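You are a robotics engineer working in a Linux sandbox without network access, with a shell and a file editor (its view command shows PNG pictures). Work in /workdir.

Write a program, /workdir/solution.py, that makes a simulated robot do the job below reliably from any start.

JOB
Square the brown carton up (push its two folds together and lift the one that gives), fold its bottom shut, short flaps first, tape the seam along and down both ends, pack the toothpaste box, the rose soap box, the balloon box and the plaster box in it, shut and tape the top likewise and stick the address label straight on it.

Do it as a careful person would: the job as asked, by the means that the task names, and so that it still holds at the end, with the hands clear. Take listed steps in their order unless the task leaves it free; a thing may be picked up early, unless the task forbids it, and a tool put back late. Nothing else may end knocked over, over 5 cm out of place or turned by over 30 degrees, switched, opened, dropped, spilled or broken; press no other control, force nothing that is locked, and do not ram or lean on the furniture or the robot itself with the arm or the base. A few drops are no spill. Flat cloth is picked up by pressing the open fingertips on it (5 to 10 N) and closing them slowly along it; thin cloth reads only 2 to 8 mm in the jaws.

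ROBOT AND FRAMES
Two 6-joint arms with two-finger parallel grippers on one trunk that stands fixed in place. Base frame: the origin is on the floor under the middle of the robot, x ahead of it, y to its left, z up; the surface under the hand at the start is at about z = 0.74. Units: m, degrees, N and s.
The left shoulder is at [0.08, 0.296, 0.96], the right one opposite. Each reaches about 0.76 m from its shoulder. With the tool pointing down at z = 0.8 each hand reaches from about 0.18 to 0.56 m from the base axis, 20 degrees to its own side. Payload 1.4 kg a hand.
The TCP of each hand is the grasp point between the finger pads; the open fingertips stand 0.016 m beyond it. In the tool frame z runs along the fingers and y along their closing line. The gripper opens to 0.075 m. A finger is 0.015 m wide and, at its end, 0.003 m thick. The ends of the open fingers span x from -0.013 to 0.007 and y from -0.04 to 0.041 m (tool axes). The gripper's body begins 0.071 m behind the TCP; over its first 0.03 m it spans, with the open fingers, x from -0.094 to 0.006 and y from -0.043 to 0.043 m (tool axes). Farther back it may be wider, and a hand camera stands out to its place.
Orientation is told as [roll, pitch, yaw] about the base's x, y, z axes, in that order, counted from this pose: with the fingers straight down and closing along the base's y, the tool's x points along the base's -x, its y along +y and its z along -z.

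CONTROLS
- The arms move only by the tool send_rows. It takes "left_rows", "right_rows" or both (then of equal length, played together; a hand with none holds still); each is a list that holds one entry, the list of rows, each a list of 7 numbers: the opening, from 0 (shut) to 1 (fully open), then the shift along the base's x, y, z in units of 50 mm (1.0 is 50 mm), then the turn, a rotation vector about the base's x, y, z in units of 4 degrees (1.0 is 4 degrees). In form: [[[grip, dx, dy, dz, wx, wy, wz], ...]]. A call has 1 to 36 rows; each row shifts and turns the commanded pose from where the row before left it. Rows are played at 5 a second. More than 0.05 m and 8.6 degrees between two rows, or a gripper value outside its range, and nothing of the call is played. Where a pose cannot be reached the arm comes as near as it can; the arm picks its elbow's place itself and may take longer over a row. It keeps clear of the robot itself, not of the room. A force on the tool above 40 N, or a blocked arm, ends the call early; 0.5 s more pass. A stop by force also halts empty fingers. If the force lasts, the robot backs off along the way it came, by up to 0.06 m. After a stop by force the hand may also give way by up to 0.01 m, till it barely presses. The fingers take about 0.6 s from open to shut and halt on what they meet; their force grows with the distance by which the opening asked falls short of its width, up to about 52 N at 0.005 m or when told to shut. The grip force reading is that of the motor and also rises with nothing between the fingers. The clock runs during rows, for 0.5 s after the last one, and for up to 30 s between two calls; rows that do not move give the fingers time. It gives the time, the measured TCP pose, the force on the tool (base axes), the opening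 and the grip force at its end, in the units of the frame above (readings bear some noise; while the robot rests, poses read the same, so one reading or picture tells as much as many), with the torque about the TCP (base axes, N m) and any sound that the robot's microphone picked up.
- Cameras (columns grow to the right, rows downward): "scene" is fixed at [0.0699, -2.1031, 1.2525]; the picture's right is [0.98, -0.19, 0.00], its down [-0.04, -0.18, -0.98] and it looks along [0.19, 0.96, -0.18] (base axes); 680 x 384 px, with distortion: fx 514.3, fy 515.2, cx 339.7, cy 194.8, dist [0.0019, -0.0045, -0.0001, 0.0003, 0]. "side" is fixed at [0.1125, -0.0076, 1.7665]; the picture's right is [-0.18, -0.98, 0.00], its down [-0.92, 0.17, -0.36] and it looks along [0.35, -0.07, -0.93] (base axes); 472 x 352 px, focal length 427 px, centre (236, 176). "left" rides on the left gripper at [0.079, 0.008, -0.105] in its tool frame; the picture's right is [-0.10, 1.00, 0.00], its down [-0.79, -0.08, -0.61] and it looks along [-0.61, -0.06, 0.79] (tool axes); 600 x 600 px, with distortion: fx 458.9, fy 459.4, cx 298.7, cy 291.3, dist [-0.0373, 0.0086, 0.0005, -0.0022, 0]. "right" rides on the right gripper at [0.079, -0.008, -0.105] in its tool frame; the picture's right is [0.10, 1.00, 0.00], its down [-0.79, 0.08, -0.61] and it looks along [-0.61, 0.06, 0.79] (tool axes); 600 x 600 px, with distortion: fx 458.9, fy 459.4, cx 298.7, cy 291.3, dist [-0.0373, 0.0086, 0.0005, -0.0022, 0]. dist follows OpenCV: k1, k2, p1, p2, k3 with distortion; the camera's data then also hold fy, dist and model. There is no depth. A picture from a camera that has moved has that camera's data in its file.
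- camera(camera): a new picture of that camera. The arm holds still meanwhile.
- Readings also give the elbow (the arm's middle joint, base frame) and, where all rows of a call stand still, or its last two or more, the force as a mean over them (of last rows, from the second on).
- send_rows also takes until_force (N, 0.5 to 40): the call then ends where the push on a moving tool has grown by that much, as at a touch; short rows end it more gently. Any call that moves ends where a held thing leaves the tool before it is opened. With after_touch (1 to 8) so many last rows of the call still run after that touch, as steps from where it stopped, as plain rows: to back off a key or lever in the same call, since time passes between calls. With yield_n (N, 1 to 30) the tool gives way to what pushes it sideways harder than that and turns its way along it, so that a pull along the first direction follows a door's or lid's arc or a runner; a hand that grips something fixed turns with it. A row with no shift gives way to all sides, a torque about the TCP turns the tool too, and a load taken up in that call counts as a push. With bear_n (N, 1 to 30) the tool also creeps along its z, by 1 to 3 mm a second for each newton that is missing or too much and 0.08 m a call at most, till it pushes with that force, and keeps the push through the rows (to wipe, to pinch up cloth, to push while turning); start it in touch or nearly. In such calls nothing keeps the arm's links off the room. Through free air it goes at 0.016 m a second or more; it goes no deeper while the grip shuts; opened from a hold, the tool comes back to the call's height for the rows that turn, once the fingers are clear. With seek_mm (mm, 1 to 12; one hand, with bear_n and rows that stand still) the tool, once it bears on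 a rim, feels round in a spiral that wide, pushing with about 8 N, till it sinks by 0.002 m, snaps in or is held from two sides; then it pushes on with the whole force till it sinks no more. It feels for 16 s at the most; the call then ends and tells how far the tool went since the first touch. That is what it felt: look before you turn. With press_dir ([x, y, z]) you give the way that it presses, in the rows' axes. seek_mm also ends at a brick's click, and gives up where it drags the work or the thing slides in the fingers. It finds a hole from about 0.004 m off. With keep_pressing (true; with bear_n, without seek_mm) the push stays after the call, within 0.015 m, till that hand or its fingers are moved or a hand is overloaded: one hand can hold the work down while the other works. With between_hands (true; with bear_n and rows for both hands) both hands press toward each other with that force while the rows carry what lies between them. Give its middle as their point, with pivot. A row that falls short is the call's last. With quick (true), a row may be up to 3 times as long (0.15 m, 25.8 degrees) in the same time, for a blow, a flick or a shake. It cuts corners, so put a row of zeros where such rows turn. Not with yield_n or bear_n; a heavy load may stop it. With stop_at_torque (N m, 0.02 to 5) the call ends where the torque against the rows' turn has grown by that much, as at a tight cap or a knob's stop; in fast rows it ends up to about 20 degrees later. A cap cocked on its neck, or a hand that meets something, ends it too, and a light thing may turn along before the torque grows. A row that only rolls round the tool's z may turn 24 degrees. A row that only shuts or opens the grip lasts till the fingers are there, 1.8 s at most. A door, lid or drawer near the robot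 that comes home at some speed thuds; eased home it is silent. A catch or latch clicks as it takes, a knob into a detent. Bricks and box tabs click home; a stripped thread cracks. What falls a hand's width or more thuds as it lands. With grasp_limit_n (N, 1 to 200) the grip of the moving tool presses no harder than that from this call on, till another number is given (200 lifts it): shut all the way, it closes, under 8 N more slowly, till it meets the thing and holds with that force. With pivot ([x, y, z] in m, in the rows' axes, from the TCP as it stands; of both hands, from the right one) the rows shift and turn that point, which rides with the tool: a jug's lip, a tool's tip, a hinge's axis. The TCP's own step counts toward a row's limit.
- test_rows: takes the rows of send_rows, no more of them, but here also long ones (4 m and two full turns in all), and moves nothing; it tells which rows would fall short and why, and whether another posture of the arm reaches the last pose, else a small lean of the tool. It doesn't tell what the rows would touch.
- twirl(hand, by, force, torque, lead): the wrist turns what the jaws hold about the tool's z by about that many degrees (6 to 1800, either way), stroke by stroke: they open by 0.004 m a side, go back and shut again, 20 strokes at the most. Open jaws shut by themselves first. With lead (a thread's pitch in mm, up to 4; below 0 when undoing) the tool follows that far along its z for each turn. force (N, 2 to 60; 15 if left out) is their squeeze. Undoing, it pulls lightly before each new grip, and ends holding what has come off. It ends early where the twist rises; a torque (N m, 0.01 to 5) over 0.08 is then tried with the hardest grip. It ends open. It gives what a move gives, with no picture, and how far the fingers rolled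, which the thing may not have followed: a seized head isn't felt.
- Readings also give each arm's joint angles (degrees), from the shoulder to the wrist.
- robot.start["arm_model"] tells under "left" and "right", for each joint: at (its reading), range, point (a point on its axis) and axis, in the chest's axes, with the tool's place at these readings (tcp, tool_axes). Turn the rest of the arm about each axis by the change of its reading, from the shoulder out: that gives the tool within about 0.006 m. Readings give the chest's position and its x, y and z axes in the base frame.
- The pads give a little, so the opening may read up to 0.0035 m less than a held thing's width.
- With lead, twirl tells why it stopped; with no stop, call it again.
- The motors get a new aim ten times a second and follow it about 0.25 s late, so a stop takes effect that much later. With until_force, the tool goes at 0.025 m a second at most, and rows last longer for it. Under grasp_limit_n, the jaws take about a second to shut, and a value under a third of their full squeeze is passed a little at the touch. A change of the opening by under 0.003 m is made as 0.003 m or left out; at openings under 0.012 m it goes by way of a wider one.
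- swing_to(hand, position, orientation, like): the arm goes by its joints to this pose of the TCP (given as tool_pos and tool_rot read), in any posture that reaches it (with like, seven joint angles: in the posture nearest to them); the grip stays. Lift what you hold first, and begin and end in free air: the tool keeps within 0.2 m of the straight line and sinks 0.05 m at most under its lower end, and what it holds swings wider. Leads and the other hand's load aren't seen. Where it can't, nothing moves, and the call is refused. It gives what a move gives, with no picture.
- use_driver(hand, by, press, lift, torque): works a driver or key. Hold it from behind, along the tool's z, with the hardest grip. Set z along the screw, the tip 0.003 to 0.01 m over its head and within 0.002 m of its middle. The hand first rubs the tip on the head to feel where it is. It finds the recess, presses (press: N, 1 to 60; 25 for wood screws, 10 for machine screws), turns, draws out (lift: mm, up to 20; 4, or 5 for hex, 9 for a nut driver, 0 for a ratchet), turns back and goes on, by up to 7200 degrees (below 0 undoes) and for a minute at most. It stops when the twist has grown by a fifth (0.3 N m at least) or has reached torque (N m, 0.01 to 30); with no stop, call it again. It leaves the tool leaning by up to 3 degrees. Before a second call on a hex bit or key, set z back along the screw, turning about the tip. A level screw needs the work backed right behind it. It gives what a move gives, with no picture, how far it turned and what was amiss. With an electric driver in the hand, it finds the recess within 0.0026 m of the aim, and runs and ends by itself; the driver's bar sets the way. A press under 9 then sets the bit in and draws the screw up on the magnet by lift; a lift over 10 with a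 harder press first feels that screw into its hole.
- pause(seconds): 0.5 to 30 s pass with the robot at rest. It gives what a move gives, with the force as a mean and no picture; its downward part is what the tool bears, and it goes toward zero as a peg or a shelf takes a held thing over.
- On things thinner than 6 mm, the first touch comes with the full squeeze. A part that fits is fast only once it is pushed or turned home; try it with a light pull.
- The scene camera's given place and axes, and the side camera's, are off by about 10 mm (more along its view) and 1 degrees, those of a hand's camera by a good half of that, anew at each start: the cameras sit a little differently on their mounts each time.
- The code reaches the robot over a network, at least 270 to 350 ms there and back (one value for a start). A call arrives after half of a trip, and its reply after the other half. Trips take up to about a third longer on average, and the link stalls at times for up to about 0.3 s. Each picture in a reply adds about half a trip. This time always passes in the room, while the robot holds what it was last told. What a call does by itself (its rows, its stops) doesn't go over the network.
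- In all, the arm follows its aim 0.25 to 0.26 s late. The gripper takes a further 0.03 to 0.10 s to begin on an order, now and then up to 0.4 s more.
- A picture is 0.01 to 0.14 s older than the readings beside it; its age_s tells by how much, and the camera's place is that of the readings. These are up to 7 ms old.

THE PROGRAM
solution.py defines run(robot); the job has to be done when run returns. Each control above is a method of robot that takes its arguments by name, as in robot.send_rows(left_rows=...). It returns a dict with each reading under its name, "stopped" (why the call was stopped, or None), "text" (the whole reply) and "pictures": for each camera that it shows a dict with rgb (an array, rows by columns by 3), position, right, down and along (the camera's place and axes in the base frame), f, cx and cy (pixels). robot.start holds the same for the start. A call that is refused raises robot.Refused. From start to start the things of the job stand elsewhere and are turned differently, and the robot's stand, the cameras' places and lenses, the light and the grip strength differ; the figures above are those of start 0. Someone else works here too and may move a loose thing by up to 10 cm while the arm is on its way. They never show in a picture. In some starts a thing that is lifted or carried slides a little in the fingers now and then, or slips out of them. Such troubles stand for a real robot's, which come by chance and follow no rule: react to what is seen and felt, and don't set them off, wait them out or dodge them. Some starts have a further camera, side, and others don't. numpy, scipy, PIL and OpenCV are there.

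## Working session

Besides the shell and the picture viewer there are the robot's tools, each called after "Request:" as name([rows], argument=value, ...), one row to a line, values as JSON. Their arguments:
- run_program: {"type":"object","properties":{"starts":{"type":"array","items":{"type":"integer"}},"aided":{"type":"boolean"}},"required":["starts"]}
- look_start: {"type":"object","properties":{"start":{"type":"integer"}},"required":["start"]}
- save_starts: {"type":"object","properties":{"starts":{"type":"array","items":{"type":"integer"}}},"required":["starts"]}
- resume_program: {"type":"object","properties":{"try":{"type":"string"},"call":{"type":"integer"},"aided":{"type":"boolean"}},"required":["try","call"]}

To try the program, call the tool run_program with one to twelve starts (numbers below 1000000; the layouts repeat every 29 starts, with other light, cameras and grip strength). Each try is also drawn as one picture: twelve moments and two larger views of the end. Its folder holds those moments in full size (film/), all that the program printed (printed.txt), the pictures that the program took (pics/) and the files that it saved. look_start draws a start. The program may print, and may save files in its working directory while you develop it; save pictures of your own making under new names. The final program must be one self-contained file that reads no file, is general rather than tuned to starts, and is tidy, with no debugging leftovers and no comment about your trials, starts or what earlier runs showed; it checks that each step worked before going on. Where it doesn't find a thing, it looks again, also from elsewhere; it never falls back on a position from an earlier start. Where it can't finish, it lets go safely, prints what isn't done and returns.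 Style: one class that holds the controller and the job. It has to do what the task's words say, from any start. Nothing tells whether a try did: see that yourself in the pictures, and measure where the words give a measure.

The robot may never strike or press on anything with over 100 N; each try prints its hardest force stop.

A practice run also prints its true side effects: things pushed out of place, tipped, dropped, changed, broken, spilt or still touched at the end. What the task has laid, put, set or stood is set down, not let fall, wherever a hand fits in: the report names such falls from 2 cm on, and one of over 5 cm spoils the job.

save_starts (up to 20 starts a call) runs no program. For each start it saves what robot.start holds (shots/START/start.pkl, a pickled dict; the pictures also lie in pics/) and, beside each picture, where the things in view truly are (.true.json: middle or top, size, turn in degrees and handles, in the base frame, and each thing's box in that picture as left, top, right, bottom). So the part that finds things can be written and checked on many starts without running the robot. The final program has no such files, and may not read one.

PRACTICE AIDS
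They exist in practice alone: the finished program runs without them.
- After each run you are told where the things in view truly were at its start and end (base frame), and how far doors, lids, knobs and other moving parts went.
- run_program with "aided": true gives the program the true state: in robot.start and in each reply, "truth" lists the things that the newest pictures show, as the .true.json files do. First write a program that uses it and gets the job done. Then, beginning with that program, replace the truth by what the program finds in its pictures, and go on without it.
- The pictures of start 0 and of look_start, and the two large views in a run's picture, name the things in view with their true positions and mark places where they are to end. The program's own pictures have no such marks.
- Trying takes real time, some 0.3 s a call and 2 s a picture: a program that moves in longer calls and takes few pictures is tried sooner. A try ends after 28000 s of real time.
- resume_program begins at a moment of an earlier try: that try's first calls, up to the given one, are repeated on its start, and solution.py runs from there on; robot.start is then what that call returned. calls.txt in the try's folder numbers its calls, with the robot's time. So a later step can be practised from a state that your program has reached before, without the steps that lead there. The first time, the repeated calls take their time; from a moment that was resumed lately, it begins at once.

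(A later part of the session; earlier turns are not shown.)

```bash
cd /workdir; ls; ls src dev; wc -l src/* dev/*.py
```

```text
__pycache__
dev
mk.sh
mont.py
pics
rs.py
runs
shots
solution.py
src
start0
tmp
dev:
cam.py
e1.py
e10.py
e11.py
e12.py
e13.py
e14.py
e15.py
e16.py
e17.py
e18.py
e19.py
e2.py
e20.py
e21.py
e22.py
e23.py
e24.py
e25.py
e26.py
e27.py
e28.py
e29.py
e3.py
e30.py
e31.py
e32.py
e33.py
e34.py
e35.py
e36.py
e4.py
e5.py
e6.py
e7.py
e8.py
e9.py
flip.py
g.py
kin.py
lab.py
lib.py
off.py
pack.py
q2.py
st.py
st2.py
st3.py
st4.py
t.py
tape.py

src:
dev.py
p0.py
p1.py
   41 src/dev.py
  107 src/p0.py
  164 src/p1.py
   26 dev/cam.py
   21 dev/e1.py
   17 dev/e10.py
   20 dev/e11.py
   16 dev/e12.py
   20 dev/e13.py
    6 dev/e14.py
    3 dev/e15.py
   21 dev/e16.py
   14 dev/e17.py
    2 dev/e18.py
   18 dev/e19.py
   23 dev/e2.py
    3 dev/e20.py
   15 dev/e21.py
   13 dev/e22.py
   15 dev/e23.py
   13 dev/e24.py
   10 dev/e25.py
   20 dev/e26.py
   11 dev/e27.py
   14 dev/e28.py
    4 dev/e29.py
   30 dev/e3.py
    4 dev/e30.py
    4 dev/e31.py
   12 dev/e32.py
    6 dev/e33.py
    8 dev/e34.py
   15 dev/e35.py
   21 dev/e36.py
    8 dev/e4.py
   27 dev/e5.py
   33 dev/e6.py
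   33 dev/e7.py
    3 dev/e8.py
    5 dev/e9.py
   34 dev/flip.py
   22 dev/g.py
   58 dev/kin.py
    4 dev/lab.py
   86 dev/lib.py
    3 dev/off.py
   36 dev/pack.py
   27 dev/q2.py
   61 dev/st.py
   21 dev/st2.py
   40 dev/st3.py
   47 dev/st4.py
   33 dev/t.py
   36 dev/tape.py
 1354 total
```

```bash
cd /workdir; cat src/p0.py src/p1.py src/dev.py mk.sh rs.py
```

```text
"""Erects, packs, tapes and labels a carton with two arms.

Poses are 4 x 4 matrices in the base frame; lengths are in metres and angles in degrees.
"""
import itertools

import cv2
import numpy as np
from scipy.optimize import least_squares
from scipy.spatial.transform import Rotation

X, Y, Z = np.eye(3)
HANDS = {'left': 1, 'right': -1}
TABLE = 0.74
TIP = 0.016
JOINT_RANGE = np.array([[-148, 173], [-88, 118], [2, 175], [-88, 88], [2, 178], [-118, 118]], float)
JOINT_STIFFNESS = np.array([300, 400, 400, 14, 12, 11.0])
FINGER_BALLS = np.array([[0, 0.002, 0.011, 0.005], [-0.008, 0.004, -0.006, 0.011], [-0.02, 0.009, -0.029, 0.019],
                         [-0.055, 0.012, -0.048, 0.017], [-0.08, 0.012, -0.058, 0.014]])
HAND_BALLS = np.array([[x, y, -0.074, 0.019] for x in (-0.077, -0.044, -0.011) for y in (-0.03, 0, 0.03)]
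                      + [[-0.044, 0, z, 0.034] for z in (-0.11, -0.145, -0.18)]
                      + [[0.02, 0, -0.125, 0.012], [0.05, 0, -0.125, 0.012], [0.087, 0, -0.118, 0.021]])


def cos(a):
    return np.cos(np.radians(a))


def sin(a):
    return np.sin(np.radians(a))


def unit(v):
    return np.asarray(v, float) / np.linalg.norm(v)


def level(a):
    """The level unit vector with bearing a."""
    return np.array([cos(a), sin(a), 0.0])


def bearing(v):
    return np.degrees(np.arctan2(v[1], v[0]))


def wrap(a, period=360):
    return (a + period / 2) % period - period / 2


def pose(p=(0, 0, 0), R=np.eye(3)):
    T = np.eye(4)
    T[:3, :3], T[:3, 3] = R, p
    return T


def turn(axis, a, about=(0, 0, 0)):
    """The rotation by a about an axis through a point."""
    R = Rotation.from_rotvec(unit(axis) * a, degrees=True).as_matrix()
    return pose(about - R @ np.asarray(about, float), R)


def aimed(p, z, x=None, y=None):
    """The pose at p with this z axis and its x or y axis as near as may be to the one given."""
    z = unit(z)
    x = unit(np.cross(y, z) if x is None else x - z * (x @ z))
    return pose(p, np.column_stack([x, np.cross(z, x), z]))


def apply(T, points):
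    return np.asarray(points, float) @ T[:3, :3].T + T[:3, 3]


def step(A, B):
    """Shift and rotation vector that lead from pose A to pose B."""
    return B[:3, 3] - A[:3, 3], Rotation.from_matrix(B[:3, :3] @ A[:3, :3].T).as_rotvec(degrees=True)


def blend(A, B, k):
    shift, spin = step(A, B)
    return pose(A[:3, 3] + k * shift, Rotation.from_rotvec(k * spin, degrees=True).as_matrix() @ A[:3, :3])


inverse = np.linalg.inv


def moved(T, balls):
    return np.column_stack([apply(T, balls[:, :3]), balls[:, 3]])


def gap(balls, others):
    """The least distance between two sets of balls."""
    return (np.linalg.norm(balls[:, None, :3] - others[:, :3], axis=2) - balls[:, 3:] - others[:, 3]).min()


def clearance(balls, boxes):
    """The least distance from balls to the table and to boxes given as (pose, size)."""
    least = (balls[:, 2] - balls[:, 3]).min() - TABLE
    for T, size in boxes:
        out = np.abs((balls[:, :3] - T[:3, 3]) @ T[:3, :3]) - np.asarray(size) / 2
        least = min(least, (np.linalg.norm(np.maximum(out, 0), axis=1) + np.minimum(out.max(1), 0) - balls[:, 3]).min())
    return least


class Failed(Exception):
    """A step of the job could not be done."""


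class Packer:
    def __init__(self, robot):
        self.robot = robot
        self.reading = robot.start
        self.aim = {h: self.tool(h) for h in HANDS}
        self.opening = {h: min(1.0, self.width(h) / 0.075) for h in HANDS}
        self.load = {h: (0.0, np.zeros(3)) for h in HANDS}

    # ---------------------------------------------------------------- kinematics

    @staticmethod
    def joints(h, T):
        """Joint angles for a tool pose, and their least margin to the limits (negative: out of reach)."""
        side = HANDS[h]
        x, z = T[:3, 0], T[:3, 2]
        wrist = T[:3, 3] - 0.1664 * z - 0.044 * x - (0.06, 0.3 * side, 0.96)
        out = unit(wrist * (1, 1, 0))
        across = np.array([-out[1], out[0], 0])
        pitch = wrap(np.degrees(np.arctan2(z @ out, z[2])) - 90) + 90
        r, up = wrist @ out - 0.02 - 0.074 * sin(pitch), wrist[2] - 0.074 * cos(pitch)
        bend = np.degrees(np.arccos(np.clip((r * r + up * up - 0.264 ** 2 - 0.2522 ** 2) / (2 * 0.264 * 0.2522), -1, 1)))
        shoulder = np.degrees(np.arctan2(r, up) - np.arctan2(0.2522 * sin(bend), 0.264 + 0.2522 * cos(bend)))
        elbow = bend + 13.76
        x0 = cos(pitch) * out - sin(pitch) * Z
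        q = np.array([-side * bearing(out), shoulder, elbow, pitch - shoulder - elbow,
                      90 + side * np.degrees(np.arcsin(np.clip(z @ across, -1, 1))),
                      -side * np.degrees(np.arctan2(np.linalg.det([z, x0, x]), x @ x0))])
        stretch = bend - 12 - 1000 * max(0, np.hypot(r, up) - 0.5162)
        return q, min((q - JOINT_RANGE[:, 0]).min(), (JOINT_RANGE[:, 1] - q).min(), stretch)

    @staticmethod
    def chain(h, q):
        """Tool pose, points on the six joint axes and those axes, for joint angles q."""
        side = HANDS[h]
        out = level(-side * q[0])
        across = np.array([-out[1], out[0], 0])
        link = lambda a: sin(a) * out + cos(a) * Z
        base = np.array([0.06, 0.3 * side, 0.96])
        shoulder = base + 0.02 * out
        elbow = shoulder + 0.264 * link(q[1])
        forearm = elbow + 0.2522 * link(q[1] + q[2] - 13.76)
        ahead, x0 = link(q[1] + q[2] + q[3]), link(q[1] + q[2] + q[3] + 90)
        wrist = forearm + 0.074 * ahead
        z = sin(q[4]) * ahead - side * cos(q[4]) * across
        x = cos(q[5]) * x0 - side * sin(q[5]) * np.cross(z, x0)
        return (aimed(wrist + 0.1664 * z + 0.044 * x, z, x=x),
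                np.array([base, shoulder, elbow, forearm, wrist, wrist]),
                np.array([-side * Z, across, across, across, -side * x0, -side * z]))

    def margin(self, h, *poses):
        return min(self.joints(h, T)[1] for T in poses)

    def within_reach(self, h, T):
        """T, or the nearest pose that the arm can take; the place counts for more than the orientation."""
        q, margin = self.joints(h, T)
        if margin >= 1.5:
            return T
        low, high = JOINT_RANGE[:, 0] + 1.5, JOINT_RANGE[:, 1] - 1.5
        low[2] = 27.5

        def miss(angles):
            shift, spin = step(self.chain(h, angles)[0], T)
            return np.r_[1500 * shift, spin]
        start = np.clip(q, low + 0.1, high - 0.1)
        return self.chain(h, least_squares(miss, start, bounds=(low, high), max_nfev=25).x)[0]

    def pushing(self, h, T, force=np.zeros(3), at=None):
        """The command under which the soft arm rests at T while it bears its load and pushes with this force."""
        T = self.within_reach(h, T)
        q = self.joints(h, T)[0]
        _, points, axes = self.chain(h, q)
        at = apply(T, TIP * Z) if at is None else at
        weight, centre = self.load[h]
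        torques = np.cross(axes, at - points) @ force + np.cross(axes, apply(T, centre) - points) @ (weight * Z)
        return self.chain(h, q + np.degrees(torques / JOINT_STIFFNESS))[0]

    def body(self, h, T, opening=None):
        """Balls (x, y, z, radius) that fill the hand and its arm; the first ten are the fingers."""
        half = 0.0375 * (self.opening[h] if opening is None else opening)
        finger = FINGER_BALLS + (0, half, 0, 0)
        hand = np.vstack([np.stack([finger, finger * (1, -1, 1, 1)], 1).reshape(-1, 4), HAND_BALLS])
        _, (_, shoulder, elbow, forearm, wrist, _), axes = self.chain(h, self.joints(h, T)[0])
        knee = elbow + 0.06 * np.cross(unit(forearm - elbow), axes[1])
        arm = [(*(wrist + 0.06 * HANDS[h] * axes[4]), 0.036), (*forearm, 0.04), (*elbow, 0.048)]
        arm += [(*(knee + k * (forearm - knee)), 0.032) for k in (0.15, 0.33, 0.5, 0.67, 0.83)]
        arm += [(*(shoulder + k * (elbow - shoulder)), 0.042) for k in (0.2, 0.4, 0.6, 0.8)]
        return np.vstack([moved(T, hand), arm])

    # ---------------------------------------------------------------- motion

    def tool(self, h):
        R = Rotation.from_euler('xyz', self.reading[h + '_tool_rot'], degrees=True).as_matrix()
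        return pose(self.reading[h + '_tool_pos'], R @ np.diag([-1, 1, -1]))

    def fingertip(self, h):
        return apply(self.tool(h), TIP * Z)

    def force(self, h):
        return np.array(self.reading[h + '_force'])

    def width(self, h):
        return self.reading[h + '_gripper_width']

    def play(self, paths, **options):
        """Sends lists of (pose, opening), one list a hand. Returns whether they were played to their end."""
        for first in range(0, len(next(iter(paths.values()))), 36):
            rows, aims = {}, {}
            for h, path in paths.items():
                aim, rows[h + '_rows'] = self.aim[h], [[]]
                for T, opening in path[first:first + 36]:
                    shift, spin = step(aim, self.within_reach(h, T))
                    k = min(1, 0.049 / max(np.linalg.norm(shift), 1e-9), 8.5 / max(np.linalg.norm(spin), 1e-9))
                    rows[h + '_rows'][0].append([float(v) for v in (opening, *(k * shift / 0.05), *(k * spin / 4))])
                    aim = pose(aim[:3, 3] + k * shift, Rotation.from_rotvec(k * spin, degrees=True).as_matrix() @ aim[:3, :3])
                aims[h] = aim, opening
            self.reading = self.robot.send_rows(**rows, **options)
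            for h, (aim, opening) in aims.items():
                lost = self.reading['stopped'] or h + ' hand out of reach' in self.reading['text']
                self.aim[h], self.opening[h] = self.tool(h) if lost else aim, opening
            if self.reading['stopped']:
                return False
        return True

    def legs(self, goals):
        """The goals of the hands (a pose, a (pose, opening) or a list of such), leg by leg."""
        goals = {h: g if isinstance(g, list) else [g] for h, g in goals.items() if g is not None}
        now = {h: (self.aim[h], self.opening[h]) for h in goals}
        for i in range(max(map(len, goals.values()))):
            leg = {}
            for h, way in goals.items():
                goal = way[min(i, len(way) - 1)]
                T, opening = goal if isinstance(goal, tuple) else (goal, now[h][1])
                leg[h], now[h] = (now[h][0], T, opening), (T, opening)
            yield leg

    def move(self, left=None, right=None, speed=0.03, spin=7, **options):
        """Moves along straight lines, by at most `speed` and `spin` a row."""
        paths = {}
        for leg in self.legs({'left': left, 'right': right}):
            n = int(np.ceil(max(max(np.linalg.norm(d) / limit for d, limit in zip(step(A, B), (speed, spin)))
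                                for A, B, _ in leg.values()) - 1e-6)) or 1
            for h, (A, B, opening) in leg.items():
                paths.setdefault(h, []).extend((blend(A, B, i / n), opening) for i in range(1, n + 1))
        return self.play(paths, **options)

    def swing(self, left=None, right=None, pace=1.0):
        """Moves through free air with the joints turning evenly."""
        paths = {}
        for leg in self.legs({'left': left, 'right': right}):
            ends = {h: [self.joints(h, self.within_reach(h, T))[0] for T in (A, B)] for h, (A, B, _) in leg.items()}
            between = lambda h, k: self.chain(h, ends[h][0] + k * (ends[h][1] - ends[h][0]))[0]
            n = max(np.linalg.norm(d) / limit for h in leg for k in np.arange(0, 1, 0.1)
                    for d, limit in zip(step(between(h, k), between(h, k + 0.1)), (0.004, 0.8)))
            n = int(np.ceil(n / pace)) or 1
            for h in leg:
                paths.setdefault(h, []).extend((between(h, i / n), leg[h][2]) for i in range(1, n + 1))
        done = self.play(paths)
        for h in paths:
            self.aim[h] = self.pushing(h, self.tool(h))
        return done

    def set_jaws(self, h, opening, **options):
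        self.play({h: [(self.aim[h], opening)] * 2}, **options)


import re, pickle
RESUME=''
def rp(T): return np.round(Rotation.from_matrix(T[:3,:3]@np.diag([-1,1,-1])).as_euler('xyz',degrees=True)).astype(int)
def mm(v): return np.round(np.array(v)*1000).astype(int)
class Dev(Packer):
    def __init__(s,robot):
        s.truth={}; s.fresh=[]; s.note(robot.start); s.ncall=0
        super().__init__(robot); s.log=[]
        if RESUME and robot.start['clock']>1:
            st=pickle.loads(bytes.fromhex(RESUME)); t=dict(s.truth); s.__dict__.update(st); s.truth.update(t)
    def save(s):
        with open('state.pkl','ab') as f: pickle.dump((s.reading['clock'],{k:v for k,v in s.__dict__.items() if k not in ('robot','reading','log','fresh')}),f)
    def note(s,rep):
        if rep.get('truth') is not None:
            for t in rep['truth']: s.truth[t['name']]=t
            s.fresh=[t['name'] for t in rep['truth']]
    def play(s,paths,**kw):
        for h,P in paths.items():
            m,T=min(((s.joints(h,T)[1],T) for T,_ in P),key=lambda a:a[0])
            if m<-2: print(f"  !! {s.reading['clock']:.0f}s reach {h} {m:.0f}",mm(T[:3,3]),np.round(s.joints(h,T)[0]).astype(int))
        ok=super().play(paths,**kw); rep=s.reading; s.note(rep); s.save()
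        if rep['stopped'] and 'as much as was asked' not in rep['stopped']: print(f"   STOP {rep['clock']:.0f}s",rep['stopped'][:110])
        for l in rep['text'].split('\n'):
            if l and not re.match(r"(heard|stops so|clock|left_|right_|chest|left joints|right joints|stopped)",l): print(f"   >> {rep['clock']:.0f}s",l[:200])
        return ok
    def pic(s,*cs):
        for c in cs: rep=s.robot.camera(camera=c); s.note(rep)
        return rep['pictures'][c]
    def brief(s,*keys):
        o=[]
        for n in sorted(s.fresh):
            t=s.truth[n]
            if any(k in n for k in keys):
                m=''.join(w[0] for w in n.split()[2:]) if 'carton' in n else n.split()[-2]
                o.append(f"{m}:{t['now']:.0f}" if 'now' in t else f"{m or 'C'}:{mm(t.get('centre',t.get('top')))}y{t.get('yaw'):.0f}t{t.get('tilt')}")
        return ' '.join(o)
    def at(s,h): return f"{h[0]} tip{mm(s.fingertip(h))} F{np.round(s.force(h)).astype(int)} w{s.width(h)*1000:.0f}"
    def walls(s):
        s.pic('side'); a,b=[np.array(s.truth['brown carton %s wall'%h]['centre']) for h in HANDS]
        return (a+b)/2,unit((a-b)*[1,1,0])
#!/bin/bash
# ./mk.sh dev/eN.py ... : program parts + dev layer + experiment;  ./mk.sh final : the finished program
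cd /workdir
if [ "$1" = final ]; then cat src/p[0-9]*.py src/run.py > solution.py; else cat src/p[0-9]*.py src/dev.py "$@" > solution.py; fi
python3 -m py_compile solution.py
#!/usr/bin/env python3
# ./rs.py TRY CALL : after mk.sh, embeds the Dev state (aims, truth, attributes) of that moment in solution.py
import sys,pickle
tr,call=sys.argv[1],int(sys.argv[2])
t=[float(l.split()[1]) for l in open(f'/workdir/runs/{tr}/calls.txt') if l.split()[0]==str(call)][0]
best=None
with open(f'/workdir/runs/{tr}/state.pkl','rb') as f:
    try:
        while True:
            c,st=pickle.load(f)
            if c<=t+.06: best=c,st
    except EOFError: pass
s=open('/workdir/solution.py').read().replace("RESUME=''","RESUME='%s'"%pickle.dumps(best[1]).hex()); open('/workdir/solution.py','w').write(s); print('state at',best[0],'for',t)
```

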